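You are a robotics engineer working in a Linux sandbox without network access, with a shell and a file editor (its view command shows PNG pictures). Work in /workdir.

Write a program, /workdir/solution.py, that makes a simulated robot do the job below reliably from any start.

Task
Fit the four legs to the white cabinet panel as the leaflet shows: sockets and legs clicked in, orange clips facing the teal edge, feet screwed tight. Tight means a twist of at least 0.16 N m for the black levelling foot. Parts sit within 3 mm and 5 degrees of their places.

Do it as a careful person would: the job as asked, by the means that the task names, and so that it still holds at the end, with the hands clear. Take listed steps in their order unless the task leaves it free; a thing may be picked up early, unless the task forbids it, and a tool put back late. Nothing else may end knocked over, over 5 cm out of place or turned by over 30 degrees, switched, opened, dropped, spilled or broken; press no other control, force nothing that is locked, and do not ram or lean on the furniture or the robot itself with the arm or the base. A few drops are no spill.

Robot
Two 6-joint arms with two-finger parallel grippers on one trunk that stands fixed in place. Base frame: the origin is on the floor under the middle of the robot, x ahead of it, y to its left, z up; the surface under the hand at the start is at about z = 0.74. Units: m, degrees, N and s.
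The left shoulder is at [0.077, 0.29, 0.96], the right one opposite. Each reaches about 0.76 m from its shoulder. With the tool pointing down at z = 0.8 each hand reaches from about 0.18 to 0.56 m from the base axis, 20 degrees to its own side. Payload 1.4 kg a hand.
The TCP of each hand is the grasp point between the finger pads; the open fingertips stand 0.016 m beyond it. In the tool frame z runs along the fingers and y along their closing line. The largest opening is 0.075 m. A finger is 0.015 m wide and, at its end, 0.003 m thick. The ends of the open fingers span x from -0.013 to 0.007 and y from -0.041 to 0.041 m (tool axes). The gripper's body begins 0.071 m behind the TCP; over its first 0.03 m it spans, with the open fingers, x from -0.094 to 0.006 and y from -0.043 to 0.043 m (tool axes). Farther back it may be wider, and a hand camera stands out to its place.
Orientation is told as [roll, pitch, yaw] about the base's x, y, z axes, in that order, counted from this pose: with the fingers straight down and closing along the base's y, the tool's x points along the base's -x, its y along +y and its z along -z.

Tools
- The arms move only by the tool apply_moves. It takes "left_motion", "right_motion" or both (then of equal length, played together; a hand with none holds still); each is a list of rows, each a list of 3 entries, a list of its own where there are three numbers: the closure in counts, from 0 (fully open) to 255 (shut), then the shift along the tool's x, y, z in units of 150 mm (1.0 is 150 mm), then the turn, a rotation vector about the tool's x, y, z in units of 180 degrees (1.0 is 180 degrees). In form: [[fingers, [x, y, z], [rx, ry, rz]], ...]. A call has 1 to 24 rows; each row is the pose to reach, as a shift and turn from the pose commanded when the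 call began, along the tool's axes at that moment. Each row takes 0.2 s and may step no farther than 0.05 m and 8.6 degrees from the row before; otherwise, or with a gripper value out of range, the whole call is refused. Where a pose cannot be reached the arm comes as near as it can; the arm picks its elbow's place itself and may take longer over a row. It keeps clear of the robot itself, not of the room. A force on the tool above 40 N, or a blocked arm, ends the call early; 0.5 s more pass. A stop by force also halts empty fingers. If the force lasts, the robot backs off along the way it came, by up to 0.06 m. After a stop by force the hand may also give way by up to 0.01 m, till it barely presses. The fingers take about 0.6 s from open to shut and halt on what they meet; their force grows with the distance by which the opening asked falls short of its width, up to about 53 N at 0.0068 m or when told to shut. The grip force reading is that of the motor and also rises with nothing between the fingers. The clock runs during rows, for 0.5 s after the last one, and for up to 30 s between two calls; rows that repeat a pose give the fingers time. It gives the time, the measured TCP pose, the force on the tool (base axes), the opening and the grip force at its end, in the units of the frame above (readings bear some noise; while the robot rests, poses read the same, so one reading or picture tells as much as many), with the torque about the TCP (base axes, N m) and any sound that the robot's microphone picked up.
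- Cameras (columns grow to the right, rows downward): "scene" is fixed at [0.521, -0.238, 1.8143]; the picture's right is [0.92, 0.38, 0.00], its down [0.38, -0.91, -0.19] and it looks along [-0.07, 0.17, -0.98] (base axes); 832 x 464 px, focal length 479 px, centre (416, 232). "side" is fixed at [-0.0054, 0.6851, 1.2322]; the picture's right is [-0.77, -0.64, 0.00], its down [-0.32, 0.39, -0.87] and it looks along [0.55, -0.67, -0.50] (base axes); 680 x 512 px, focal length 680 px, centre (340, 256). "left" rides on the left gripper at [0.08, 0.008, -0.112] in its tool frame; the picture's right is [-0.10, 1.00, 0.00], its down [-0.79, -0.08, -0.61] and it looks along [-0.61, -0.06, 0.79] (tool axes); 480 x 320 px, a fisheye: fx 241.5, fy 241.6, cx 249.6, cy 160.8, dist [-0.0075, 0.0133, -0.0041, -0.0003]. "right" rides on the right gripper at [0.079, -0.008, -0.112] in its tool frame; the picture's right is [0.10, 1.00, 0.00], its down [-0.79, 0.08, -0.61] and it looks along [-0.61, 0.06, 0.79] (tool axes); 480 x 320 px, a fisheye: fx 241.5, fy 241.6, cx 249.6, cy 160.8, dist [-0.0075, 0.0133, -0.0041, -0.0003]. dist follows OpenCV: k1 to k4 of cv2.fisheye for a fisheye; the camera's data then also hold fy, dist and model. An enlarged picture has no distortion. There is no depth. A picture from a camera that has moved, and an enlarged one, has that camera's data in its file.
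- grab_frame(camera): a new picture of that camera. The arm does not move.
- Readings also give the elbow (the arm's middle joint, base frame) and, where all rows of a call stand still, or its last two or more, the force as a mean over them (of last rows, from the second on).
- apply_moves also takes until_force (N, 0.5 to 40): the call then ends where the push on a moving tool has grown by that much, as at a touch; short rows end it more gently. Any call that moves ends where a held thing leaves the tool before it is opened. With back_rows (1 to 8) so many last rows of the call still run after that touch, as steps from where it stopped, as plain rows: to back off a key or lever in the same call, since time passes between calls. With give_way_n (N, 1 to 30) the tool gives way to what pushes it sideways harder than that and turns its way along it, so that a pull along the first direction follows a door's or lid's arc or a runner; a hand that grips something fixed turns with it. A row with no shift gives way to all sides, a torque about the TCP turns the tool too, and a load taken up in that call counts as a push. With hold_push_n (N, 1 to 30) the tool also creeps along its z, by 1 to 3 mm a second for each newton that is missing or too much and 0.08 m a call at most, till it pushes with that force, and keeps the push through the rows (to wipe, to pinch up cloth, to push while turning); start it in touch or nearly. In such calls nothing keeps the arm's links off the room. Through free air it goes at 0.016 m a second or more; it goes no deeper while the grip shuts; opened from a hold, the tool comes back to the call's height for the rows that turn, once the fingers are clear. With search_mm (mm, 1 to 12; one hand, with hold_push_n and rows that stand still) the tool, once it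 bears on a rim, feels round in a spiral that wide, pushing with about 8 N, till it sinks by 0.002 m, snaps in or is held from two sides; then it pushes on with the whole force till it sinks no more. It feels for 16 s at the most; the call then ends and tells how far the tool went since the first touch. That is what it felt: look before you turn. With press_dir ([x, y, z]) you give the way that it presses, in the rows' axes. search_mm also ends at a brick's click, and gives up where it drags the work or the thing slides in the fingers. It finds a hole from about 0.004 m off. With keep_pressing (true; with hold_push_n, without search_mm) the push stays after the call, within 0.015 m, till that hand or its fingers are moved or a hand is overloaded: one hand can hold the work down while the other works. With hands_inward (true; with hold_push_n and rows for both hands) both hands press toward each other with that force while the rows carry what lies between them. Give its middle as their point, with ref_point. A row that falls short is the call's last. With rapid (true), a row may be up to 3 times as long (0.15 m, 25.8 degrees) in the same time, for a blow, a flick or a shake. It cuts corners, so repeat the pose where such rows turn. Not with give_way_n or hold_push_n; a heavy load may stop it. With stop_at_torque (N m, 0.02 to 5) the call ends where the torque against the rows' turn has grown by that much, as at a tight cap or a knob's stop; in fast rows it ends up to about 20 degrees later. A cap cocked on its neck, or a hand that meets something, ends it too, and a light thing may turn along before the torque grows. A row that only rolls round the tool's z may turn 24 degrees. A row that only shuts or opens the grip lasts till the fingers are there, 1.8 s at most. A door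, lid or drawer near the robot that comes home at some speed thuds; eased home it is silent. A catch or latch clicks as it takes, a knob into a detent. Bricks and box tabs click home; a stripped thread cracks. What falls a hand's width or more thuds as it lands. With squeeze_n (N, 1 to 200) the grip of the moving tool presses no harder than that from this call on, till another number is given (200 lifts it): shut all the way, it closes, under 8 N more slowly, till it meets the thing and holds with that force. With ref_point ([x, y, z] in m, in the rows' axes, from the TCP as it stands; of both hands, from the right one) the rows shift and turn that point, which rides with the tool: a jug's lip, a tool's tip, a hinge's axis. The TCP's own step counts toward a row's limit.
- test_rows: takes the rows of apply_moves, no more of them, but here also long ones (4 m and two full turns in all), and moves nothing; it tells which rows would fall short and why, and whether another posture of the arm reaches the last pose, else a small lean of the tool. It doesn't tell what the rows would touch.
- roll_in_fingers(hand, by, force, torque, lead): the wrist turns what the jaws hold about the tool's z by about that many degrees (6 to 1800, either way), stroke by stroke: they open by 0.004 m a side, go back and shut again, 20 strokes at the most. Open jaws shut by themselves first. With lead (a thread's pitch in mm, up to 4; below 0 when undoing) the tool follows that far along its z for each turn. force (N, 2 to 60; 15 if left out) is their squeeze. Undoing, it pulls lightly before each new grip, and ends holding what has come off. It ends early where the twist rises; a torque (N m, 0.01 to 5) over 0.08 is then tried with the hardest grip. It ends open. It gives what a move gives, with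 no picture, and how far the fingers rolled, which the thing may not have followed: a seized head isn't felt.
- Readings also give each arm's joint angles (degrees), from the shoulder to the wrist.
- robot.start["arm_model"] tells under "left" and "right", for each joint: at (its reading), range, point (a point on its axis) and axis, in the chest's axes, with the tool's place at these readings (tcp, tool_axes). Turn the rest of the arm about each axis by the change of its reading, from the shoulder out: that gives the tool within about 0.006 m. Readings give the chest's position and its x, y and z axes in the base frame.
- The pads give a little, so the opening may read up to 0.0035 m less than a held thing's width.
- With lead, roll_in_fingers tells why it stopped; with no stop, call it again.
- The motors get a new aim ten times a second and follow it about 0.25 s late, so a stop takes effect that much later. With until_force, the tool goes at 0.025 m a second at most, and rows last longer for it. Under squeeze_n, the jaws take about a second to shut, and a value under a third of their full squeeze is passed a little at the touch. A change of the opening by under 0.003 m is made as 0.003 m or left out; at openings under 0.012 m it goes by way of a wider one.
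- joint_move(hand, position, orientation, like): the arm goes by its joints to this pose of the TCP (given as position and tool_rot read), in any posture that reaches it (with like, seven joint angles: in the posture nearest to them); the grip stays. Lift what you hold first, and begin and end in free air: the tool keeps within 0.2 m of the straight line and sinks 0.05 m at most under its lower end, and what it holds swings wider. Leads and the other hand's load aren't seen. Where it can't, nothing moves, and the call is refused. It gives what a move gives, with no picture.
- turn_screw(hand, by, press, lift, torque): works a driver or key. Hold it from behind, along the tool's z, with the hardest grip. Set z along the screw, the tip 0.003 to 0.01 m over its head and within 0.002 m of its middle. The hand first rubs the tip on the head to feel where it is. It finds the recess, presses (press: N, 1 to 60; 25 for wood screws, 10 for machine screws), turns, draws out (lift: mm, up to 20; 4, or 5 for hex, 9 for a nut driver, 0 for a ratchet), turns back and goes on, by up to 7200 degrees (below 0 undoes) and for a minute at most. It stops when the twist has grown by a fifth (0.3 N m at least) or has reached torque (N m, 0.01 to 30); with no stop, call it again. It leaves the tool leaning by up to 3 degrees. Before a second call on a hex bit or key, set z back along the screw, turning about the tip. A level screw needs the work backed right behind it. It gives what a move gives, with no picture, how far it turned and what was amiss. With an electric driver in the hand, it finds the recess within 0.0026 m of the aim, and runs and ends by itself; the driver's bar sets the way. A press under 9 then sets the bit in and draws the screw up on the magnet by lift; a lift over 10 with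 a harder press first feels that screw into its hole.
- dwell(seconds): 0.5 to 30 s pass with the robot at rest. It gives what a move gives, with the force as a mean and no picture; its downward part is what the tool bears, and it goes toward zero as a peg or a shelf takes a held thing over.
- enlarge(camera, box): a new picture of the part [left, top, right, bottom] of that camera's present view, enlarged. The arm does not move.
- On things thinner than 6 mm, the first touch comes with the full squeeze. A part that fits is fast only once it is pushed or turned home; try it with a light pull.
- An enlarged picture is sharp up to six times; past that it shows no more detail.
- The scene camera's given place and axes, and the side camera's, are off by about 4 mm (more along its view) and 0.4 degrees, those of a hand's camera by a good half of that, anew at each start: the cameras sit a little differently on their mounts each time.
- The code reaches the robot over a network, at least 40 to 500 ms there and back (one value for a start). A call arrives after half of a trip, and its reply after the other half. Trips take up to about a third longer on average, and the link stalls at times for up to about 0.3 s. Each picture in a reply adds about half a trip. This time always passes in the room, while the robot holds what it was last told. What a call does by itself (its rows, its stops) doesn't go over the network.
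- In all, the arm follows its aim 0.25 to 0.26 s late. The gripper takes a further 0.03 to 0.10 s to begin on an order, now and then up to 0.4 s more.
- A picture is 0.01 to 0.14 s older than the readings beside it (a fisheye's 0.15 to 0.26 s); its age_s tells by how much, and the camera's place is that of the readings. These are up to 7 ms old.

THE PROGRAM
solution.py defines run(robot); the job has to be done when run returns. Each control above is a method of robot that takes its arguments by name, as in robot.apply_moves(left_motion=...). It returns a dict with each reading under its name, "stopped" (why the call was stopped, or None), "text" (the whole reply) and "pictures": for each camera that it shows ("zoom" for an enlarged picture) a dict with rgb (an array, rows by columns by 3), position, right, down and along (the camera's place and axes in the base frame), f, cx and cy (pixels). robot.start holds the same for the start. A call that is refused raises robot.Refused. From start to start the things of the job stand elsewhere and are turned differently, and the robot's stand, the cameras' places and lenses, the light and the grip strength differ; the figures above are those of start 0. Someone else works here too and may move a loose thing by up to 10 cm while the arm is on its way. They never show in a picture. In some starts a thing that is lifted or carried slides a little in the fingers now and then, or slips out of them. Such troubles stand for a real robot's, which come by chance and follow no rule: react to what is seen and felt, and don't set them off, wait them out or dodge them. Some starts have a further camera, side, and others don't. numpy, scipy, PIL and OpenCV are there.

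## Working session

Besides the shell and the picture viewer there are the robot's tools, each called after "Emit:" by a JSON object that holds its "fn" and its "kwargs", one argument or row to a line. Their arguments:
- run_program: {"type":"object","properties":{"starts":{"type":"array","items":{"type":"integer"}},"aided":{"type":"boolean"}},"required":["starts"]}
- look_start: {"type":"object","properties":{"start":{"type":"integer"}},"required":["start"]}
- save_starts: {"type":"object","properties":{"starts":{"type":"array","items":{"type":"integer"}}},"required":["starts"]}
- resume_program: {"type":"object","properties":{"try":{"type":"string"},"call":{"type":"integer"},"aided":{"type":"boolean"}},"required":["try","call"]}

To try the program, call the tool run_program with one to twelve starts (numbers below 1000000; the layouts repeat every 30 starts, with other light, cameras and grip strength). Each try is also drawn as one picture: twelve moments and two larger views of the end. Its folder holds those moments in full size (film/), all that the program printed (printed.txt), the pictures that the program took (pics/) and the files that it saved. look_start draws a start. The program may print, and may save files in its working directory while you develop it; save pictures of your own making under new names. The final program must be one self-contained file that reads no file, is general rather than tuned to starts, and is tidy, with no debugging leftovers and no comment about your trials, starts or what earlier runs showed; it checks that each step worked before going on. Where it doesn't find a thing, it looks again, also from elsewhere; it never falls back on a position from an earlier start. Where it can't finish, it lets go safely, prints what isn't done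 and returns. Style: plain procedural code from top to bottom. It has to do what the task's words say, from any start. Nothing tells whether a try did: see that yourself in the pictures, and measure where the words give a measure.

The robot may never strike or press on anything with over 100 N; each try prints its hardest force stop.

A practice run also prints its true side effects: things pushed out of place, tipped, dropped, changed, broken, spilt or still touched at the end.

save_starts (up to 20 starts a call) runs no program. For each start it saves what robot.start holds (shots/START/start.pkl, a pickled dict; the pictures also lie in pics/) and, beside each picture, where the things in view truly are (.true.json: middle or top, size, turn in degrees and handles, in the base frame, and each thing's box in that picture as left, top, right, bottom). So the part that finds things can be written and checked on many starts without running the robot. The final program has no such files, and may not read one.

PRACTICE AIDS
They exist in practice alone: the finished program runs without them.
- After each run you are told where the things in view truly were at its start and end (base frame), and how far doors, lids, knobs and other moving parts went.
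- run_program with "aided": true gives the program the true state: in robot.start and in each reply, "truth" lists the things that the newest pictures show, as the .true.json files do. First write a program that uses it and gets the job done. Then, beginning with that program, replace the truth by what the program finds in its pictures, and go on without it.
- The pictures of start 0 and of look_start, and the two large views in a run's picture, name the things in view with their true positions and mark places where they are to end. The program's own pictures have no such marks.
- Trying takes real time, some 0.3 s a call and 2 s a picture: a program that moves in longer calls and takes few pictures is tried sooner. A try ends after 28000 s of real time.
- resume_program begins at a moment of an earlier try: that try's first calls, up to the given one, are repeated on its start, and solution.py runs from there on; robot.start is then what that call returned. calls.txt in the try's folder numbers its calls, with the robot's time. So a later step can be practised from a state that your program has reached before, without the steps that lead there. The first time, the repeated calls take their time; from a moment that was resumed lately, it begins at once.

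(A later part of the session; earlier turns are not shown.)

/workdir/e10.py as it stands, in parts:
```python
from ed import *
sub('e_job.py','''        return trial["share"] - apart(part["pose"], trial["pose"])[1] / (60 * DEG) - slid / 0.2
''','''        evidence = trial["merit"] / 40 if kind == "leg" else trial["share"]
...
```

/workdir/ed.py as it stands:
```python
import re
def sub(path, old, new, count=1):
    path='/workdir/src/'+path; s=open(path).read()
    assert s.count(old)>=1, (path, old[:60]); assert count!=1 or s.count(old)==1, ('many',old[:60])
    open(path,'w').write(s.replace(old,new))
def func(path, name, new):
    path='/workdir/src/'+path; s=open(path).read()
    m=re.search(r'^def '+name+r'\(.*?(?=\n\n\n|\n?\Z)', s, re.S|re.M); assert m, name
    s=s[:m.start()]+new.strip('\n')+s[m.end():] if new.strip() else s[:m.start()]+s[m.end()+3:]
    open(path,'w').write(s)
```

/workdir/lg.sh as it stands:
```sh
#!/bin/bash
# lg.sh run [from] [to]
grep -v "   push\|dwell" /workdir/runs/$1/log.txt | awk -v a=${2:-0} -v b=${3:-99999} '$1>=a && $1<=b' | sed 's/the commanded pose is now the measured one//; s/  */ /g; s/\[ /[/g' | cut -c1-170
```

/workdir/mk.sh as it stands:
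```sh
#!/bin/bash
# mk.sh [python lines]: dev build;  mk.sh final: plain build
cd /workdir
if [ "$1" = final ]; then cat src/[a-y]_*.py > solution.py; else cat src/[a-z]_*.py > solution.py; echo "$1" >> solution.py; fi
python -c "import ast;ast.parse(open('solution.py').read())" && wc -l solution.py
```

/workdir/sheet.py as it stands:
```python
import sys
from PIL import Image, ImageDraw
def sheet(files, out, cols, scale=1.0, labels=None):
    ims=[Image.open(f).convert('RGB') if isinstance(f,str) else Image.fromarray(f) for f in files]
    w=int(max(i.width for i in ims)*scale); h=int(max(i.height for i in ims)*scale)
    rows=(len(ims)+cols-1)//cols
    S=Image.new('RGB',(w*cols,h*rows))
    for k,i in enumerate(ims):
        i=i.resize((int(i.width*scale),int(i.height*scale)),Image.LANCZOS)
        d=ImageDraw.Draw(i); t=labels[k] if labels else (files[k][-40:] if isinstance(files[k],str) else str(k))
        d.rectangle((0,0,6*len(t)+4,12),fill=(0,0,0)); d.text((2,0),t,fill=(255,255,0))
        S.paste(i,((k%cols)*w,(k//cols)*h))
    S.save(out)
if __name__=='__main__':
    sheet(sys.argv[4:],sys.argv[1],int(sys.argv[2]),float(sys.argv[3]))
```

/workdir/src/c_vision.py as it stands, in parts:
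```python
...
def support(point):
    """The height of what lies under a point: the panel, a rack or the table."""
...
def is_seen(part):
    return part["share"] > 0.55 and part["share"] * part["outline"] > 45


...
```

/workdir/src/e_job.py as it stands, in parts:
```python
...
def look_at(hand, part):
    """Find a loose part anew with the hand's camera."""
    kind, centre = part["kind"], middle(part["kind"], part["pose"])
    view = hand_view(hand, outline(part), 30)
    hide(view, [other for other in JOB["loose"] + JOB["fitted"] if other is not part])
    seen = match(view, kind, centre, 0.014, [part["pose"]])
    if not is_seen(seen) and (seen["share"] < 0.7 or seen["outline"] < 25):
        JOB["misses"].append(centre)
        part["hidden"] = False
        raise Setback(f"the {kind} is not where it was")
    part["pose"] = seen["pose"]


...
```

View /tmp/a.png

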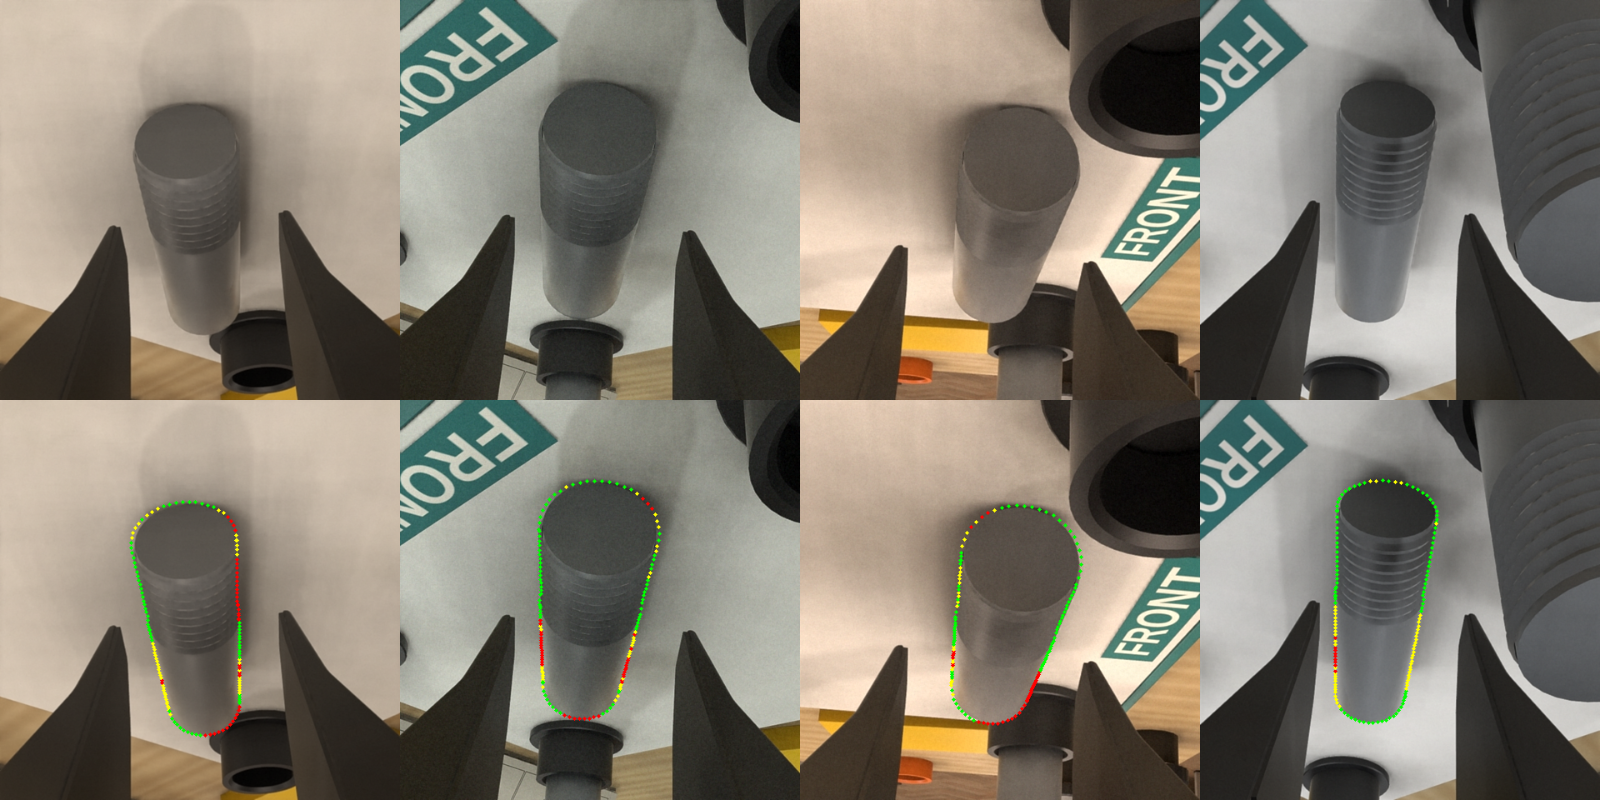

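```bash
cd /workdir && python - <<'EOF'
from ed import *
sub('e_job.py','''    """Find a loose part anew with the hand's camera."""
''','''    """Find a loose part anew with the hand's camera. On the panel, its glossy sides mirror the white and show less."""
''')
sub('e_job.py','''    if not is_seen(seen) and (seen["share"] < 0.7 or seen["outline"] < 25):
''','''    faint = support(centre)[1] == "panel" and seen["share"] > 0.4 and seen["outline"] > 100
    if not is_seen(seen) and not faint and (seen["share"] < 0.7 or seen["outline"] < 25):
''')
EOF
cp -r src src_052; ./mk.sh ''; awk 'length>120' src/[a-y]_*.py
```

```text
2226 solution.py
```

Emit:
{"fn": "run_program", "kwargs": {
  "starts": [217,220,202,203,204,207,208,209],
  "aided": true
}}

```text
start 217: the program ran to its end; ended at 2102 s after 1018 calls; force stops 0; side effects: none; picture: runs/052_start217/film.png
truly, at the start (base frame, m): white cabinet panel middle [0.352, -0.03, 0.749], turned -90.0 degrees; orange plinth clip middle [0.453, 0.297, 0.748], turned 124.0 degrees; orange plinth clip middle [0.511, -0.32, 0.748], turned 141.0 degrees; black leg socket middle [0.431, 0.185, 0.764], turned -88.0 degrees; grey cabinet leg middle [0.178, 0.095, 0.756], turned -166.0 degrees; black levelling foot middle [0.258, 0.184, 0.757], turned -73.0 degrees; black leg socket middle [0.611, -0.301, 0.76], turned -156.0 degrees; grey cabinet leg middle [0.512, -0.211, 0.756], turned 4.0 degrees; black levelling foot middle [0.309, -0.365, 0.757], turned -91.0 degrees; black leg socket middle [0.581, 0.3, 0.76], turned 131.0 degrees; grey cabinet leg middle [0.268, 0.363, 0.756], turned -155.0 degrees; black levelling foot middle [0.228, 0.272, 0.757], turned -94.0 degrees; black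 leg socket middle [0.276, -0.285, 0.76], turned -34.0 degrees; grey cabinet leg middle [0.195, -0.357, 0.756], turned 166.0 degrees; black levelling foot middle [0.185, -0.25, 0.757], turned -132.0 degrees; socket rack middle [0.375, -0.238, 0.748], turned -93.0 degrees
truly, at the end (base frame, m): white cabinet panel middle [0.353, -0.028, 0.749], turned -91.0 degrees; orange plinth clip middle [0.453, 0.297, 0.748], turned 124.0 degrees; orange plinth clip middle [0.511, -0.32, 0.748], turned 141.0 degrees; black leg socket middle [0.434, 0.075, 0.766], turned 1.0 degrees; grey cabinet leg middle [0.157, 0.096, 0.756], turned 178.0 degrees; black levelling foot middle [0.331, 0.205, 0.757], turned -71.0 degrees; black leg socket middle [0.429, -0.135, 0.766], turned 142.0 degrees; grey cabinet leg middle [0.434, 0.075, 0.813], turned -126.0 degrees; black levelling foot middle [0.309, -0.365, 0.757], turned -91.0 degrees; black leg socket middle [0.284, 0.078, 0.766], turned 60.0 degrees; grey cabinet leg middle [0.429, -0.135, 0.813], turned 154.0 degrees; black levelling foot middle [0.228, 0.272, 0.757], turned -94.0 degrees; black leg socket middle [0.279, -0.132, 0.766], turned -16.0 degrees; grey cabinet leg middle [0.284, 0.078, 0.813], turned 83.0 degrees; black levelling foot middle [0.185, -0.25, 0.757], turned -132.0 degrees; shelf pin box middle [0.224, -0.668, 0.903], turned -86.0 degrees
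134 Setback: the right arm stopped: stopped in row 5 (right hand): the held thing left the tool; the commanded pose is now the measured one.
261 Setback: the left hand is held up.
262 Setback: it found no way there; nothing moved.
468 Setback: no leg can be reached.
540 Setback: no leg can be reached.
618 Setback: no leg can be reached.
694 Setback: no leg can be reached.
735 Setback: no leg can be reached.
822 Setback: no leg can be reached.
899 Setback: no leg can be reached.
965 Setback: no leg can be reached.
1007 Setback: no leg can be reached.
1017 Not done: the leg at hole 3, the clip at hole 2, the clip at hole 3, the foot at hole 0, the foot at hole 1, the foot at hole 2, the foot at hole 3

start 220: the program ran to its end; ended at 1820 s after 972 calls; force stops 0; side effects: none; picture: runs/052_start220/film.png
truly, at the start (base frame, m): white cabinet panel middle [0.395, -0.039, 0.749], turned -89.0 degrees; orange plinth clip middle [0.532, 0.298, 0.748], turned 8.0 degrees; orange plinth clip middle [0.531, -0.272, 0.748], turned -136.0 degrees; black leg socket middle [0.39, 0.187, 0.764], turned -90.0 degrees; grey cabinet leg middle [0.269, 0.167, 0.756], turned 94.0 degrees; black levelling foot middle [0.454, 0.287, 0.757], turned 173.0 degrees; black leg socket middle [0.345, -0.242, 0.764], turned -94.0 degrees; grey cabinet leg middle [0.395, -0.32, 0.756], turned -81.0 degrees; black levelling foot middle [0.186, -0.18, 0.757], turned 26.0 degrees; black leg socket middle [0.558, 0.216, 0.76], turned 83.0 degrees; grey cabinet leg middle [0.343, 0.348, 0.756], turned -121.0 degrees; black levelling foot middle [0.289, 0.244, 0.757], turned -4.0 degrees; black leg socket middle [0.435, -0.247, 0.764], turned -94.0 degrees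; grey cabinet leg middle [0.694, -0.266, 0.756], turned 58.0 degrees; black levelling foot middle [0.245, -0.281, 0.757], turned -102.0 degrees; socket rack middle [0.435, 0.187, 0.748], turned -90.0 degrees
truly, at the end (base frame, m): white cabinet panel middle [0.391, -0.038, 0.749], turned -92.0 degrees; orange plinth clip middle [0.313, 0.07, 0.794], turned -91.0 degrees; orange plinth clip middle [0.307, -0.141, 0.794], turned -93.0 degrees; black leg socket middle [0.472, 0.065, 0.766], turned -87.0 degrees; grey cabinet leg middle [0.472, 0.065, 0.813], turned 148.0 degrees; black levelling foot middle [0.472, 0.065, 0.859], turned 152.0 degrees; black leg socket middle [0.316, -0.141, 0.766], turned -51.0 degrees; grey cabinet leg middle [0.466, -0.145, 0.813], turned 134.0 degrees; black levelling foot middle [0.316, -0.141, 0.859], turned -11.0 degrees; black leg socket middle [0.322, 0.069, 0.766], turned 46.0 degrees; grey cabinet leg middle [0.322, 0.069, 0.813], turned 64.0 degrees; black levelling foot middle [0.322, 0.069, 0.859], turned 81.0 degrees; black leg socket middle [0.466, -0.145, 0.766], turned -134.0 degrees; grey cabinet leg middle [0.316, -0.141, 0.813], turned -65.0 degrees; black levelling foot middle [0.466, -0.145, 0.859], turned -26.0 degrees; shelf pin box middle [0.274, -0.668, 0.903], turned -86.0 degrees
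972 All done.

start 202: the program ran to its end; ended at 1883 s after 1021 calls; force stops 0; side effects: none; picture: runs/052_start202/film.png
truly, at the start (base frame, m): white cabinet panel middle [0.545, -0.039, 0.749], turned -87.0 degrees; orange plinth clip middle [0.679, 0.292, 0.748], turned 91.0 degrees; orange plinth clip middle [0.63, -0.356, 0.748], turned -23.0 degrees; black leg socket middle [0.517, 0.275, 0.76], turned -89.0 degrees; grey cabinet leg middle [0.3, 0.225, 0.756], turned -1.0 degrees; black levelling foot middle [0.408, 0.184, 0.757], turned -102.0 degrees; black leg socket middle [0.355, -0.207, 0.76], turned -30.0 degrees; grey cabinet leg middle [0.347, -0.114, 0.756], turned 96.0 degrees; black levelling foot middle [0.722, -0.311, 0.757], turned 171.0 degrees; black leg socket middle [0.329, 0.118, 0.76], turned -93.0 degrees; grey cabinet leg middle [0.339, 0.004, 0.756], turned -123.0 degrees; black levelling foot middle [0.379, 0.347, 0.757], turned 55.0 degrees; black leg socket middle [0.6, -0.267, 0.764], turned -88.0 degrees; grey cabinet leg middle [0.528, -0.371, 0.756], turned -120.0 degrees; black levelling foot middle [0.343, -0.372, 0.757], turned 47.0 degrees; bar handle middle [0.451, -0.517, 0.894], turned -91.0 degrees
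truly, at the end (base frame, m): white cabinet panel middle [0.544, -0.041, 0.749], turned -87.0 degrees; orange plinth clip middle [0.459, 0.06, 0.794], turned -88.0 degrees; orange plinth clip middle [0.468, -0.149, 0.794], turned -89.0 degrees; black leg socket middle [0.617, 0.067, 0.766], turned 13.0 degrees; grey cabinet leg middle [0.467, 0.06, 0.813], turned -126.0 degrees; black levelling foot middle [0.617, 0.067, 0.859], turned -120.0 degrees; black leg socket middle [0.477, -0.15, 0.766], turned -154.0 degrees; grey cabinet leg middle [0.617, 0.067, 0.813], turned 121.0 degrees; black levelling foot middle [0.477, -0.15, 0.859], turned 139.0 degrees; black leg socket middle [0.467, 0.06, 0.766], turned 100.0 degrees; grey cabinet leg middle [0.627, -0.143, 0.813], turned -107.0 degrees; black levelling foot middle [0.467, 0.06, 0.859], turned 21.0 degrees; black leg socket middle [0.627, -0.143, 0.766], turned -165.0 degrees; grey cabinet leg middle [0.477, -0.15, 0.813], turned -110.0 degrees; black levelling foot middle [0.627, -0.143, 0.859], turned 168.0 degrees; shelf pin box middle [0.374, -0.668, 0.903], turned -86.0 degrees
1021 All done.

start 203: the program ran to its end; ended at 2499 s after 1279 calls; force stops 0; side effects: none; picture: runs/052_start203/film.png
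truly, at the start (base frame, m): white cabinet panel middle [0.541, 0.08, 0.749], turned -87.0 degrees; orange plinth clip middle [0.35, 0.389, 0.748], turned -41.0 degrees; orange plinth clip middle [0.668, -0.229, 0.748], turned -6.0 degrees; black leg socket middle [0.331, 0.124, 0.76], turned -2.0 degrees; grey cabinet leg middle [0.316, 0.204, 0.756], turned -71.0 degrees; black levelling foot middle [0.348, 0.297, 0.757], turned 117.0 degrees; black leg socket middle [0.752, -0.178, 0.76], turned -65.0 degrees; grey cabinet leg middle [0.327, 0.048, 0.756], turned 57.0 degrees; black levelling foot middle [0.482, -0.298, 0.757], turned 81.0 degrees; black leg socket middle [0.641, 0.4, 0.76], turned 112.0 degrees; grey cabinet leg middle [0.548, 0.434, 0.756], turned 63.0 degrees; black levelling foot middle [0.457, 0.395, 0.757], turned -127.0 degrees; black leg socket middle [0.462, -0.215, 0.76], turned -52.0 degrees; grey cabinet leg middle [0.343, -0.088, 0.756], turned 130.0 degrees; black levelling foot middle [0.364, -0.274, 0.757], turned -171.0 degrees; socket rack middle [0.489, -0.161, 0.748], turned -94.0 degrees
truly, at the end (base frame, m): white cabinet panel middle [0.54, 0.081, 0.749], turned -87.0 degrees; orange plinth clip middle [0.464, -0.028, 0.794], turned -87.0 degrees; orange plinth clip middle [0.455, 0.182, 0.794], turned -88.0 degrees; black leg socket middle [0.472, -0.027, 0.766], turned -36.0 degrees; grey cabinet leg middle [0.463, 0.183, 0.813], turned 108.0 degrees; black levelling foot middle [0.613, 0.189, 0.859], turned 175.0 degrees; black leg socket middle [0.463, 0.183, 0.766], turned 27.0 degrees; grey cabinet leg middle [0.622, -0.02, 0.813], turned -102.0 degrees; black levelling foot middle [0.472, -0.027, 0.859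], turned 139.0 degrees; black leg socket middle [0.613, 0.189, 0.766], turned 47.0 degrees; grey cabinet leg middle [0.613, 0.189, 0.813], turned 93.0 degrees; black levelling foot middle [0.692, 0.123, 0.757], turned -56.0 degrees; black leg socket middle [0.622, -0.02, 0.766], turned 26.0 degrees; grey cabinet leg middle [0.472, -0.027, 0.813], turned -93.0 degrees; black levelling foot middle [0.622, -0.02, 0.859], turned -79.0 degrees; shelf pin box middle [0.374, -0.568, 0.903], turned -86.0 degrees
260 Setback: the panel is not where it was.
297 Setback: the panel is not where it was.
398 Setback: the leg is not where it was.
508 Setback: the left arm stopped: stopped in row 6 (left hand): the held thing left the tool; the commanded pose is now the measured one.
548 Setback: the panel is not where it was.
851 Setback: the left arm stopped: stopped in row 5 (left hand): the held thing left the tool; the commanded pose is now the measured one.
862 Setback: the foot is not where it was.
1156 Setback: no foot can be reached.
1161 Setback: no foot can be reached.
1166 Setback: no foot can be reached.
1199 Setback: the foot is not where it was.
1212 Setback: the foot is not where it was.
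1229 Setback: the foot is not where it was.
1242 Setback: the foot is not where it was.
1254 Setback: the foot is not where it was.
1268 Setback: the foot is not where it was.
1279 Not done: the foot at hole 2

start 204: the program ran to its end; ended at 2243 s after 1251 calls; force stops 0; side effects: none; picture: runs/052_start204/film.png
truly, at the start (base frame, m): white cabinet panel middle [0.537, 0.077, 0.749], turned -85.0 degrees; orange plinth clip middle [0.654, 0.431, 0.748], turned -169.0 degrees; orange plinth clip middle [0.606, -0.271, 0.748], turned 106.0 degrees; black leg socket middle [0.346, 0.145, 0.76], turned -59.0 degrees; grey cabinet leg middle [0.752, 0.323, 0.756], turned -99.0 degrees; black levelling foot middle [0.339, 0.26, 0.757], turned -73.0 degrees; black leg socket middle [0.301, -0.252, 0.76], turned -127.0 degrees; grey cabinet leg middle [0.323, -0.133, 0.756], turned 83.0 degrees; black levelling foot middle [0.338, -0.033, 0.757], turned -101.0 degrees; black leg socket middle [0.31, 0.367, 0.76], turned 68.0 degrees; grey cabinet leg middle [0.41, 0.396, 0.756], turned -7.0 degrees; black levelling foot middle [0.543, 0.422, 0.757], turned -54.0 degrees; black leg socket middle [0.737, -0.243, 0.76], turned 177.0 degrees; grey cabinet leg middle [0.402, -0.243, 0.756], turned 61.0 degrees; black levelling foot middle [0.518, -0.291, 0.757], turned -3.0 degrees; socket rack middle [0.535, -0.147, 0.748], turned -90.0 degrees
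truly, at the end (base frame, m): white cabinet panel middle [0.529, 0.071, 0.749], turned -87.0 degrees; orange plinth clip middle [0.443, 0.171, 0.794], turned -86.0 degrees; orange plinth clip middle [0.455, -0.037, 0.794], turned -87.0 degrees; black leg socket middle [0.602, 0.18, 0.766], turned -135.0 degrees; grey cabinet leg middle [0.463, -0.037, 0.813], turned -157.0 degrees; black levelling foot middle [0.452, 0.172, 0.859], turned -94.0 degrees; black leg socket middle [0.463, -0.037, 0.766], turned -164.0 degrees; grey cabinet leg middle [0.613, -0.029, 0.813], turned -119.0 degrees; black levelling foot middle [0.613, -0.029, 0.859], turned 174.0 degrees; black leg socket middle [0.452, 0.172, 0.766], turned -64.0 degrees; grey cabinet leg middle [0.602, 0.18, 0.813], turned -128.0 degrees; black levelling foot middle [0.602, 0.18, 0.859], turned -31.0 degrees; black leg socket middle [0.613, -0.029, 0.766], turned -98.0 degrees; grey cabinet leg middle [0.452, 0.172, 0.813], turned 100.0 degrees; black levelling foot middle [0.463, -0.037, 0.859], turned -165.0 degrees; shelf pin box middle [0.374, -0.568, 0.903], turned -86.0 degrees
344 Setback: the leg does not stand in its place.
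355 Setback: the leg does not stand in its place.
391 Setback: the leg is not where it was.
1251 All done.

start 207: the program ran to its end; ended at 2349 s after 972 calls; force stops 0; side effects: none; picture: runs/052_start207/film.png
truly, at the start (base frame, m): white cabinet panel middle [0.41, -0.071, 0.749], turned -179.0 degrees; orange plinth clip middle [0.589, 0.252, 0.748], turned 173.0 degrees; orange plinth clip middle [0.517, -0.366, 0.748], turned 161.0 degrees; black leg socket middle [0.507, 0.139, 0.76], turned 95.0 degrees; grey cabinet leg middle [0.323, 0.171, 0.756], turned 172.0 degrees; black levelling foot middle [0.236, 0.11, 0.757], turned -88.0 degrees; black leg socket middle [0.344, -0.271, 0.764], turned -96.0 degrees; grey cabinet leg middle [0.414, -0.373, 0.756], turned -119.0 degrees; black levelling foot middle [0.224, -0.293, 0.757], turned -87.0 degrees; black leg socket middle [0.67, 0.257, 0.76], turned -59.0 degrees; grey cabinet leg middle [0.237, 0.209, 0.756], turned 168.0 degrees; black levelling foot middle [0.412, 0.314, 0.757], turned -99.0 degrees; black leg socket middle [0.625, -0.359, 0.76], turned 157.0 degrees; grey cabinet leg middle [0.518, -0.259, 0.756], turned -164.0 degrees; black levelling foot middle [0.292, -0.387, 0.757], turned 144.0 degrees; socket rack middle [0.452, 0.203, 0.748], turned -98.0 degrees
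truly, at the end (base frame, m): white cabinet panel middle [0.408, -0.068, 0.749], turned -180.0 degrees; orange plinth clip middle [0.513, 0.013, 0.794], turned -179.0 degrees; orange plinth clip middle [0.302, 0.012, 0.794], turned -179.0 degrees; black leg socket middle [0.513, 0.004, 0.766], turned 99.0 degrees; grey cabinet leg middle [0.513, 0.004, 0.813], turned 76.0 degrees; black levelling foot middle [0.513, 0.004, 0.859], turned -147.0 degrees; black leg socket middle [0.514, -0.146, 0.766], turned 19.0 degrees; grey cabinet leg middle [0.304, -0.147, 0.813], turned 35.0 degrees; black levelling foot middle [0.514, -0.146, 0.859], turned 20.0 degrees; black leg socket middle [0.304, -0.147, 0.766], turned 167.0 degrees; grey cabinet leg middle [0.514, -0.146, 0.813], turned 134.0 degrees; black levelling foot middle [0.303, 0.003, 0.859], turned -138.0 degrees; black leg socket middle [0.303, 0.003, 0.766], turned -78.0 degrees; grey cabinet leg middle [0.303, 0.003, 0.813], turned -66.0 degrees; black levelling foot middle [0.304, -0.147, 0.859], turned 36.0 degrees; shelf pin box middle [0.274, -0.668, 0.903], turned -86.0 degrees
972 All done.

start 208: the program ran to its end; ended at 2245 s after 1141 calls; force stops 0; side effects: none; picture: runs/052_start208/film.png
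truly, at the start (base frame, m): white cabinet panel middle [0.509, 0.059, 0.749], turned 90.0 degrees; orange plinth clip middle [0.718, 0.384, 0.748], turned 139.0 degrees; orange plinth clip middle [0.476, -0.263, 0.748], turned 175.0 degrees; black leg socket middle [0.611, 0.363, 0.76], turned -167.0 degrees; grey cabinet leg middle [0.338, 0.065, 0.756], turned -1.0 degrees; black levelling foot middle [0.384, 0.27, 0.757], turned 15.0 degrees; black leg socket middle [0.574, -0.255, 0.76], turned 155.0 degrees; grey cabinet leg middle [0.401, -0.158, 0.756], turned 125.0 degrees; black levelling foot middle [0.736, -0.22, 0.757], turned 131.0 degrees; black leg socket middle [0.564, 0.276, 0.764], turned -86.0 degrees; grey cabinet leg middle [0.512, 0.396, 0.756], turned -137.0 degrees; black levelling foot middle [0.367, 0.389, 0.757], turned -151.0 degrees; black leg socket middle [0.635, -0.145, 0.76], turned -45.0 degrees; grey cabinet leg middle [0.353, -0.256, 0.756], turned -36.0 degrees; black levelling foot middle [0.289, -0.138, 0.757], turned -136.0 degrees; socket rack middle [0.519, 0.272, 0.748], turned -86.0 degrees
truly, at the end (base frame, m): white cabinet panel middle [0.507, 0.054, 0.749], turned 89.0 degrees; orange plinth clip middle [0.587, -0.053, 0.794], turned 89.0 degrees; orange plinth clip middle [0.591, 0.158, 0.794], turned 88.0 degrees; black leg socket middle [0.427, -0.049, 0.766], turned 93.0 degrees; grey cabinet leg middle [0.577, -0.052, 0.813], turned 109.0 degrees; black levelling foot middle [0.581, 0.158, 0.859], turned -56.0 degrees; black leg socket middle [0.577, -0.052, 0.766], turned 158.0 degrees; grey cabinet leg middle [0.427, -0.049, 0.813], turned -71.0 degrees; black levelling foot middle [0.431, 0.161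, 0.859], turned -147.0 degrees; black leg socket middle [0.581, 0.158, 0.766], turned -158.0 degrees; grey cabinet leg middle [0.581, 0.158, 0.813], turned 89.0 degrees; black levelling foot middle [0.427, -0.049, 0.859], turned 73.0 degrees; black leg socket middle [0.431, 0.161, 0.766], turned -53.0 degrees; grey cabinet leg middle [0.431, 0.161, 0.813], turned -109.0 degrees; black levelling foot middle [0.577, -0.052, 0.859], turned 162.0 degrees; shelf pin box middle [0.374, -0.568, 0.903], turned -86.0 degrees
1141 All done.

start 209: the program ran to its end; ended at 1920 s after 996 calls; force stops 0; side effects: none; picture: runs/052_start209/film.png
truly, at the start (base frame, m): white cabinet panel middle [0.42, 0.031, 0.749], turned -93.0 degrees; orange plinth clip middle [0.714, 0.306, 0.748], turned -48.0 degrees; orange plinth clip middle [0.596, -0.291, 0.748], turned -104.0 degrees; black leg socket middle [0.324, 0.36, 0.76], turned 122.0 degrees; grey cabinet leg middle [0.591, 0.244, 0.756], turned -85.0 degrees; black levelling foot middle [0.477, 0.37, 0.757], turned -1.0 degrees; black leg socket middle [0.48, -0.182, 0.764], turned -90.0 degrees; grey cabinet leg middle [0.277, -0.252, 0.756], turned -11.0 degrees; black levelling foot middle [0.355, -0.175, 0.757], turned -75.0 degrees; black leg socket middle [0.505, 0.241, 0.764], turned -93.0 degrees; grey cabinet leg middle [0.55, 0.375, 0.756], turned 24.0 degrees; black levelling foot middle [0.269, 0.257, 0.757], turned 48.0 degrees; black leg socket middle [0.422, -0.314, 0.76], turned 50.0 degrees; grey cabinet leg middle [0.703, -0.277, 0.756], turned -73.0 degrees; black levelling foot middle [0.321, -0.366, 0.757], turned -12.0 degrees; socket rack middle [0.525,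 -0.182, 0.748], turned -90.0 degrees
truly, at the end (base frame, m): white cabinet panel middle [0.416, 0.031, 0.749], turned -94.0 degrees; orange plinth clip middle [0.344, 0.142, 0.794], turned -95.0 degrees; orange plinth clip middle [0.328, -0.067, 0.794], turned -95.0 degrees; black leg socket middle [0.352, 0.141, 0.766], turned 90.0 degrees; grey cabinet leg middle [0.502, 0.13, 0.813], turned -140.0 degrees; black levelling foot middle [0.502, 0.13, 0.859], turned 110.0 degrees; black leg socket middle [0.487, -0.079, 0.766], turned -74.0 degrees; grey cabinet leg middle [0.352, 0.141, 0.813], turned -64.0 degrees; black levelling foot middle [0.487, -0.079, 0.859], turned -71.0 degrees; black leg socket middle [0.502, 0.13, 0.766], turned -63.0 degrees; grey cabinet leg middle [0.337, -0.068, 0.813], turned 141.0 degrees; black levelling foot middle [0.337, -0.068, 0.859], turned 38.0 degrees; black leg socket middle [0.337, -0.068, 0.766], turned 125.0 degrees; grey cabinet leg middle [0.487, -0.079, 0.813], turned -72.0 degrees; black levelling foot middle [0.352, 0.141, 0.859], turned 58.0 degrees; shelf pin box middle [0.324, -0.618, 0.903], turned -86.0 degrees
135 Setback: the socket is not where it was.
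996 All done.
```

```bash
cd /workdir; ./lg.sh 052_start217 170 480 | head -120
```

```text
178 survey ccffffllllss panel [358.9 -30.1] -179.8 off [3.9 -0.1 0. ]
178 STEP ('socket', 2) t 352
178 plan left 0.4 [582.8 301. 761.5] tilt 1 
180 look_at share 0.94 found 109 moved [-1.4 1.6 0.8] 0deg err[-3.5 2.6 2.4] tilt 1/0
186 shut 0.0421 tilt 16
189 in_hand share 1.00 found 65 moved [-0.4 0.2 0.2] [0.3 0.5 -0.1] err[-2.1 1.7 2.5] tilt 1/1
191 in_hand share 1.00 found 67 moved [0.7 0.5 -0.3] [0.1 -0. -0. ] err[-2.1 0.6 2.4] tilt 1/1
192 at_hole share 1.00 found 81 moved [-1.3 0.5 1. ] [-0.1 -0. -0.2]
200 enters True [-1.4 1.4 -4.4] tilt 16
202 ! ['heard: snap']
202 pressed [-0.3 2.5 1.4] tilt 16
202 sinks True [-0.3 2.5 1.4]
214 survey ccfffflllls panel [358.5 -30.1] -179.7 off [4.5 -0.1 0. ]
214 STEP ('socket', 3) t 432
214 plan right 0.2 [281.1 -285.3 760.4] tilt 30 
216 look_at share 0.96 found 100 moved [-1.4 -0.7 3.1] 3deg err[-0.8 -0.8 3.5] tilt 28/29
220 shut 0.0418 tilt 25
223 in_hand share 0.97 found 65 moved [1.1 -0. 0.2] [-0.2 -0.1 0. ] err[0.2 -1. 2.9] tilt 28/29
225 in_hand share 1.00 found 67 moved [0.7 -0.1 0.1] [-0. 0.3 0. ] err[-0.8 1.4 1.5] tilt 1/1
226 at_hole share 1.00 found 42 moved [0.1 1.2 0.1] [0. 0. 0.2]
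229 enters True [-0.9 -0.5 -4.6] tilt 8
231 ! ['heard: snap']
231 pressed [0. 0.1 1.8] tilt 8
231 sinks True [0. 0.1 1.8]
243 survey ccffffllll panel [358.4 -30.4] -179.6 off [4.4 -0.4 0. ]
243 STEP ('leg', 0) t 495
243 plan left 12.1 [181. 94.4 755.7] tilt 87 stage [284.6 -55.4]
247 look_at share 0.64 found 157 moved [-3.8 1.4 3.7] 3deg err[-5.2 1.2 3.4] tilt 90/90
261 PRINT Setback: the left hand is held up.
261 via persist > fit_part > pick > steer
262 ! ["left hand out of reach, approached as far as the arm can: row 1 (row 1: the arm would meet the robot's body; short by 0.005 m and 1.0 degrees)"]
262 PRINT Setback: it found no way there; nothing moved.
262 via persist > start_afresh > withdraw > relax > drive > joint_move > ask > call > _answer
272 survey ccfffflll panel [361.1 -28.6] 179.2 off [4.1 -0.6 0. ]
272 STEP ('leg', 0) t 562
272 plan right 1.8 [517.6 -210.1 755.1] tilt 88 
276 look_at share 0.86 found 151 moved [-1.2 -1.4 -1.2] 1deg err[0.2 0.1 -2.2] tilt 89/90
280 shut 0.031 tilt 14
283 in_hand share 0.93 found 102 moved [0.9 0.1 -0.6] [0.2 1.1 -0.9] err[-0.1 1.6 -1.5] tilt 89/89
286 in_hand share 0.92 found 98 moved [-1. -0.7 -2.1] [-0. 0.3 0.3] err[-1.8 1.8 -2.3] tilt 1/1
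287 at_hole share 1.00 found 24 moved [-2.6 -1.7 -1.5] [-0.2 0. 0.2] | socket 0.97 74 top [-0.2 0.5 0.4] tilt 0.4
292 enters True [-0.9 0.2 -4.9] tilt 76
293 sinks True [0.4 0. 4.9]
302 at_hole share 1.00 found 70 moved [0.7 1. -0. ] [-0.1 -0. 0. ] | leg 0.92 151 top [2.5 -1.1 4.5] tilt 3.1
307 ! ['heard: snap']
307 pressed [-2.9 0.9 -0. ] tilt 10
318 survey ccffffll panel [361.1 -28.6] 179.2 off [4.1 -0.6 0. ]
318 STEP ('leg', 1) t 645
318 plan left 1.7 [269.7 363.1 755.6] tilt 93 
321 look_at share 0.94 found 146 moved [-2.6 0.5 0.5] 2deg err[-5.1 1.2 0.1] tilt 90/90
325 shut 0.0312 tilt 15
328 in_hand share 0.98 found 88 moved [-0. 0.1 -1.2] [0.3 -0.6 -1.1] err[-4.7 0.2 0.9] tilt 90/90
331 in_hand share 0.91 found 93 moved [0.4 0.1 0.2] [-0. 1.3 0.3] err[0.5 3.2 2.4] tilt 2/1
332 at_hole share 0.98 found 24 moved [1.9 1.1 0. ] [0.2 -0.1 0.2] | socket 0.79 77 top [2.6 -1.6 1.9] tilt 0.7
335 enters True [-2.5 1. -9.7] tilt 76
336 sinks True [-1.5 1.4 2.1]
347 at_hole share 1.00 found 62 moved [-0.5 0.5 -0.1] [0. -0. -0.] | leg 0.98 149 top [0.4 -2.6 4. ] tilt 2.2
350 ! ['heard: snap']
350 pressed [-1.4 0.4 -2.4] tilt 0
361 survey ccffffl panel [360.7 -28.4] 179.2 off [4.7 -0.3 0. ]
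361 STEP ('leg', 2) t 718
361 plan right 7.5 [200.7 -357.9 755.8] tilt 93 stage [360. -70.]
364 look_at share 0.94 found 156 moved [-0.9 -0.7 1.7] 2deg err[0.1 -1.2 1.4] tilt 91/90
369 shut 0.031 tilt 26
374 in_hand share 0.96 found 68 moved [2.6 0.6 -0.2] [-0.1 -0.6 -0.5] err[-1.3 2.1 -1.1] tilt 90/89
378 plan left 1.3 [360. -20. 774.] tilt 90 
384 look_at share 0.83 found 154 moved [-0.7 -2.2 1.4] 1deg err[-2.4 0.1 1.4] tilt 89/90
389 shut 0.0307 tilt 29
392 in_hand share 0.97 found 65 moved [-0.9 0.6 0.4] [0.4 -0.5 0.7] err[-0.9 -0.3 1. ] tilt 90/90
395 in_hand share 0.90 found 67 moved [-0.6 -1. 0.8] [-0.1 -0.5 -0.2] err[-4.1 0.4 -1. ] tilt 1/1
397 narrow 3
397 at_hole share 1.00 found 112 moved [-2.7 0.6 1.3] [-0.4 -0.1 0.4] | socket 1.00 29 top [-0.4 0. 0. ] tilt 0.5
400 enters True [-0.3 1.1 -5.2] tilt 61
401 sinks True [0. 0.5 1.5]
408 at_hole share 1.00 found 69 moved [-0.4 1. 0.2] [0.1 -0.1 -0.1] | leg 0.88 150 top [-0.2 -1.4 1.9] tilt 0.4
412 ! ['heard: snap']
412 pressed [0.2 0.8 0.2] tilt 0
424 survey ccffff panel [360.7 -28.3] 179.2 off [4.7 -0.3 0. ]
424 STEP ('leg', 3) t 836
427 search []
431 search []
436 search []
439 search []
441 search []
443 search []
446 search []
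449 search []
453 search []
455 search []
458 search []
463 search []
468 search []
468 PRINT Setback: no leg can be reached.
468 via persist > fit_part
478 survey ccffff panel [360.7 -28.3] 179.2 off [4.7 -0.3 0. ]
478 STEP ('leg', 3) t 925
```

```bash
cd /workdir && ./lg.sh 052_start203 835 880 | head -50; ./lg.sh 052_start203 1150 1280 | head -120
```

```text
837 shut 0.0536 tilt 37
840 in_hand share 0.93 found 76 moved [-0.1 2.9 -3. ] [-0. 0.1 0. ] err[-4.6 -1.3 5.2] tilt 0/1
842 in_hand share 0.90 found 77 moved [-0.2 0.2 2.7] [-0. 0.1 0. ] err[2.6 -2.2 6. ] tilt 1/1
843 at_hole share 1.00 found 61 moved [9.2 -1.9 1.7] [-0.1 -0.5 -0.1] | leg 0.64 140 top [1.8 0.4 0.9] tilt 0.3
850 ! stopped in row 5 (left hand): the held thing left the tool; 
851 PRINT Setback: the left arm stopped: stopped in row 5 (left hand): the held thing left the tool; .
851 via persist > fit_part > insert > enters > nudge > move
860 survey fff panel [539.7 82.2] -178.4 off [-3.3 3.1 0. ]
860 STEP ('foot', 0) t 1949
860 plan left 18.0 [687.3 163. 764.9] tilt 72 drag [0.5 -10. ] tool tilt 64
862 look_at share 0.44 found 97 moved [2.8 5.1 -1.2] 135deg err[6.3 1.9 3.7] tilt 73/172
862 PRINT Setback: the foot is not where it was.
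862 via persist > fit_part > drag > approach > look_at
869 survey fff panel [539.7 82.2] -178.4 off [-3.3 3.1 0. ]
869 STEP ('foot', 0) t 1975
869 plan left 1.0 [345.4 300.9 756.8] tilt 0 
872 look_at share 0.94 found 126 moved [-5.9 -3.4 3.9] 0deg err[-5.2 -2.6 3.6] tilt 0/0
877 shut 0.0542 tilt 37
880 in_hand share 0.88 found 75 moved [1.4 3.3 -6.4] [0. 0.2 -0. ] err[-6.9 1.2 4.5] tilt 1/0
1156 survey f panel [539. 83.3] -177.7 off [-3. 3.2 0. ]
1156 STEP ('foot', 2) t 3049
1156 PRINT Setback: no foot can be reached.
1156 via persist > fit_part
1161 survey f panel [539. 83.3] -177.7 off [-3. 3.2 0. ]
1161 STEP ('foot', 2) t 3060
1161 PRINT Setback: no foot can be reached.
1161 via persist > fit_part
1166 survey f panel [539. 83.3] -177.7 off [-3. 3.2 0. ]
1166 STEP ('foot', 2) t 3070
1166 PRINT Setback: no foot can be reached.
1166 via persist > fit_part
1171 survey f panel [539. 83.3] -177.7 off [-3. 3.2 0. ]
1171 STEP ('foot', 2) t 3081
1171 plan left 21.4 [685.5 162.1 764.7] tilt 73 drag [0.7 -10. ] tool tilt 66
1174 look_at share 0.60 found 124 moved [8.2 2.3 -4.8] 105deg err[9.7 -1.8 2.9] tilt 178/180
1195 survey f panel [539. 83.3] -177.7 off [-3. 3.2 0. ]
1195 plan left 5.3 [688.3 123. 764.6] tilt 69 
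1199 look_at share 0.37 found 130 moved [10.2 3. 1.6] 114deg err[9.4 -0.2 9.2] tilt 74/180
1199 PRINT Setback: the foot is not where it was.
1199 via persist > fit_part > pick > approach > look_at
1207 survey f panel [539.1 83.8] -177.6 off [-2.9 3.6 0. ]
1207 STEP ('foot', 2) t 3134
1207 plan left 8.5 [688.3 122.9 764.6] tilt 69 
1212 look_at share 0.25 found 87 moved [14.2 11. 0.7] 4deg err[13.3 7.3 8.3] tilt 68/180
1212 PRINT Setback: the foot is not where it was.
1212 via persist > fit_part > pick > approach > look_at
1223 survey f panel [539.2 83.9] -177.6 off [-2.8 2.7 0. ]
1223 STEP ('foot', 2) t 3183
1223 plan left 8.8 [688.4 123. 764.6] tilt 69 
1229 look_at share 0.37 found 130 moved [11.9 3.3 0.5] 114deg err[11.1 0.6 8.1] tilt 75/180
1229 PRINT Setback: the foot is not where it was.
1229 via persist > fit_part > pick > approach > look_at
1237 survey f panel [539.2 83.9] -177.6 off [-2.7 2.8 0. ]
1237 STEP ('foot', 2) t 3221
1237 plan left 13.0 [688.2 122.9 764.7] tilt 70 
1242 look_at share 0.38 found 130 moved [14.2 4. 0.7] 115deg err[13.2 1.1 8.4] tilt 74/180
1242 PRINT Setback: the foot is not where it was.
1242 via persist > fit_part > pick > approach > look_at
1251 survey f panel [539.3 84. ] -177.6 off [-2.7 2.9 0. ]
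1251 STEP ('foot', 2) t 3265
1251 plan left 13.0 [688.3 122.9 764.7] tilt 70 
1254 look_at share 0.40 found 128 moved [18. 3.4 -0. ] 114deg err[17. 0.4 7.7] tilt 74/180
1254 PRINT Setback: the foot is not where it was.
1254 via persist > fit_part > pick > approach > look_at
1265 survey f panel [539.3 84. ] -177.6 off [-3.7 2.9 0. ]
1265 STEP ('foot', 2) t 3300
1265 plan left 18.7 [688.4 123. 764.6] tilt 69 
1268 look_at share 0.33 found 128 moved [11.2 3.5 1.3] 113deg err[11.3 0.6 8.9] tilt 74/180
1268 PRINT Setback: the foot is not where it was.
1268 via persist > fit_part > pick > approach > look_at
1279 survey f panel [539.5 84.3] -177.6 off [-3.5 3.1 0. ]
1279 STEP () t 3339
1279 PRINT Not done: the foot at hole 2
1279 END t 3339
```

```bash
cd /workdir && ls runs/052_start203/z_08[3-6]*.jpg runs/052_start203/z_11[7-9]*.jpg; python sheet.py /tmp/a.png 4 0.8 runs/052_start203/z_083*_at.jpg runs/052_start203/z_084*.jpg runs/052_start203/z_0862_at.jpg runs/052_start203/z_1174_at.jpg runs/052_start203/z_1199_at.jpg runs/052_start203/z_1212_at.jpg; grep -n "^8[3-5][0-9] " runs/052_start203/calls.txt | cut -c1-200 | head -30
```

```text
runs/052_start203/z_0830_survey.jpg
runs/052_start203/z_0833_at.jpg
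runs/052_start203/z_0840_hand.jpg
runs/052_start203/z_0842_hand.jpg
runs/052_start203/z_0843_hole.jpg
runs/052_start203/z_0860_survey.jpg
runs/052_start203/z_0862_at.jpg
runs/052_start203/z_0869_survey.jpg
runs/052_start203/z_1171_survey.jpg
runs/052_start203/z_1174_at.jpg
runs/052_start203/z_1195_survey.jpg
runs/052_start203/z_1199_at.jpg
830:830 1527.0 s enlarge
831:831 1532.9 s apply_moves
832:832 1534.8 s apply_moves
833:833 1535.0 s enlarge
834:834 1537.0 s apply_moves
835:835 1538.6 s apply_moves
836:836 1540.3 s apply_moves
837:837 1542.0 s apply_moves
838:838 1543.7 s apply_moves
839:839 1545.4 s apply_moves
840:840 1545.5 s enlarge
841:841 1550.1 s apply_moves
842:842 1550.3 s enlarge
843:843 1551.4 s enlarge
844:844 1553.2 s apply_moves
845:845 1555.0 s apply_moves
846:846 1556.7 s apply_moves
847:847 1558.4 s apply_moves
848:848 1560.0 s apply_moves
849:849 1561.7 s apply_moves
850:850 1563.8 s apply_moves
851:851 1564.7 s joint_move
852:852 1565.8 s apply_moves
853:853 1567.5 s apply_moves
854:854 1572.6 s apply_moves
855:855 1573.4 s joint_move
856:856 1573.6 s grab_frame
857:857 1575.9 s enlarge
858:858 1576.2 s enlarge
859:859 1576.5 s enlarge
```

View /tmp/a.png

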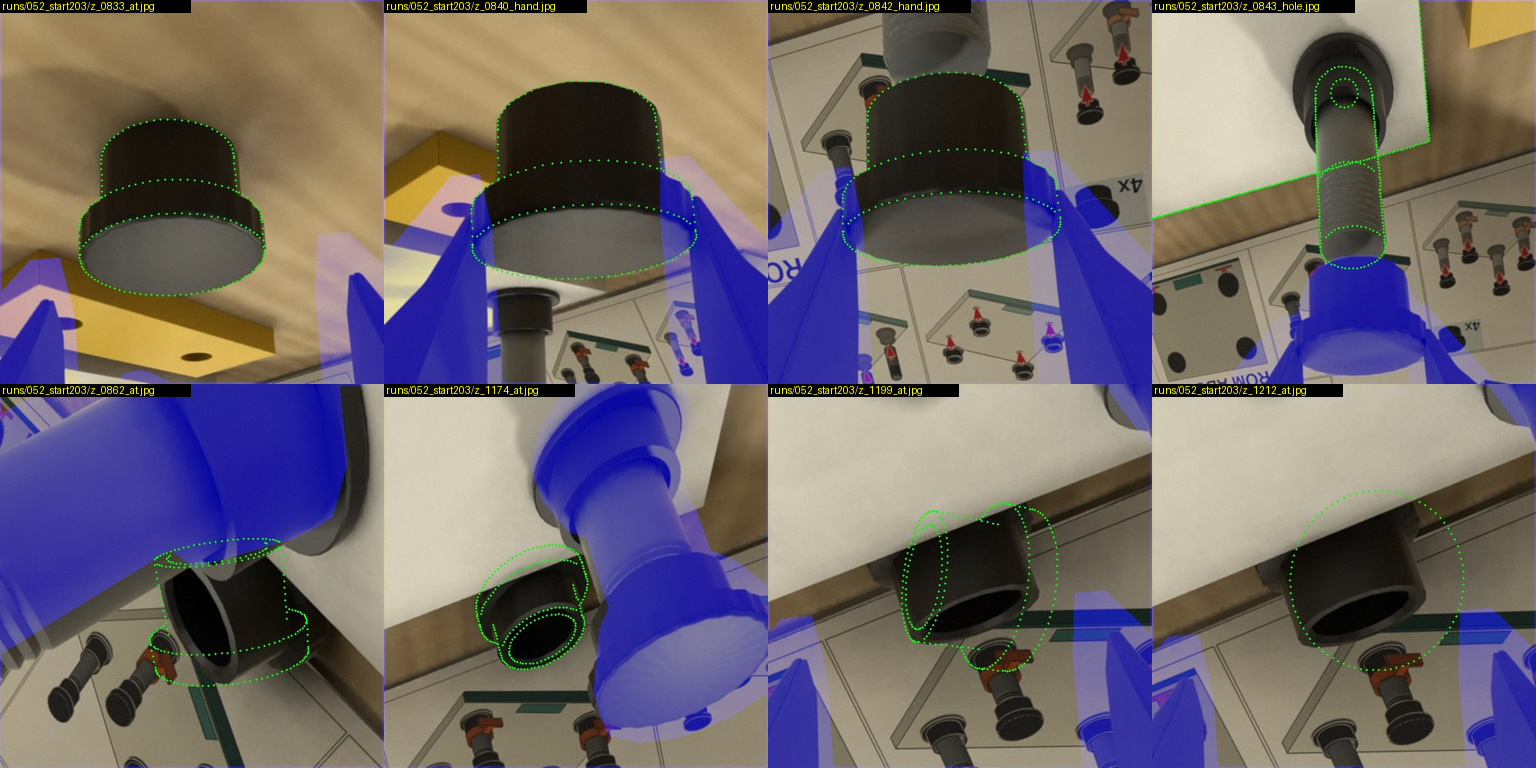

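```bash
cd /workdir && for d in runs/03[3-9]_* runs/04[13]_* runs/052_*; do grep -A1 "PRINT Setback.*\(left the tool\|not in the fingers\|sits badly\)" $d/log.txt | grep -v "^--" | paste - - | sed "s|^|$(basename $d) |; s/PRINT Setback: the \(left\|right\) arm stopped: stopped in//; s/; the commanded pose is now the measured one//; s/  */ /g; s/via persist > fit_part >//" | cut -c1-170; done
```

```text
033_start62 645 row 4 (right hand): the held thing left the tool.	645  pick > steer > nudge > move
033_start63 343 row 3 (left hand): the held thing left the tool.	343  pick > steer > nudge > move
033_start69 317 row 5 (right hand): the held thing left the tool.	317  insert > travel > follow_route > move
033_start69 351 row 4 (right hand): the held thing left the tool.	351  pick > steer > nudge > move
037_start77 218 row 4 (left hand): the held thing left the tool.	218  pick > steer > nudge > move
037_start77 332 row 4 (left hand): the held thing left the tool.	332  pick > steer > nudge > move
043_start136 194 row 5 (left hand): the held thing left the tool.	194  pick > steer > nudge > move
052_start203 508 row 6 (left hand): the held thing left the tool.	508  pick > steer > nudge > move
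052_start203 851 row 5 (left hand): the held thing left the tool.	851  insert > enters > nudge > move
052_start217 134 row 5 (right hand): the held thing left the tool.	134  insert > travel > follow_route > movegrep: runs/035_start0/log.txt: No such file or directory
```

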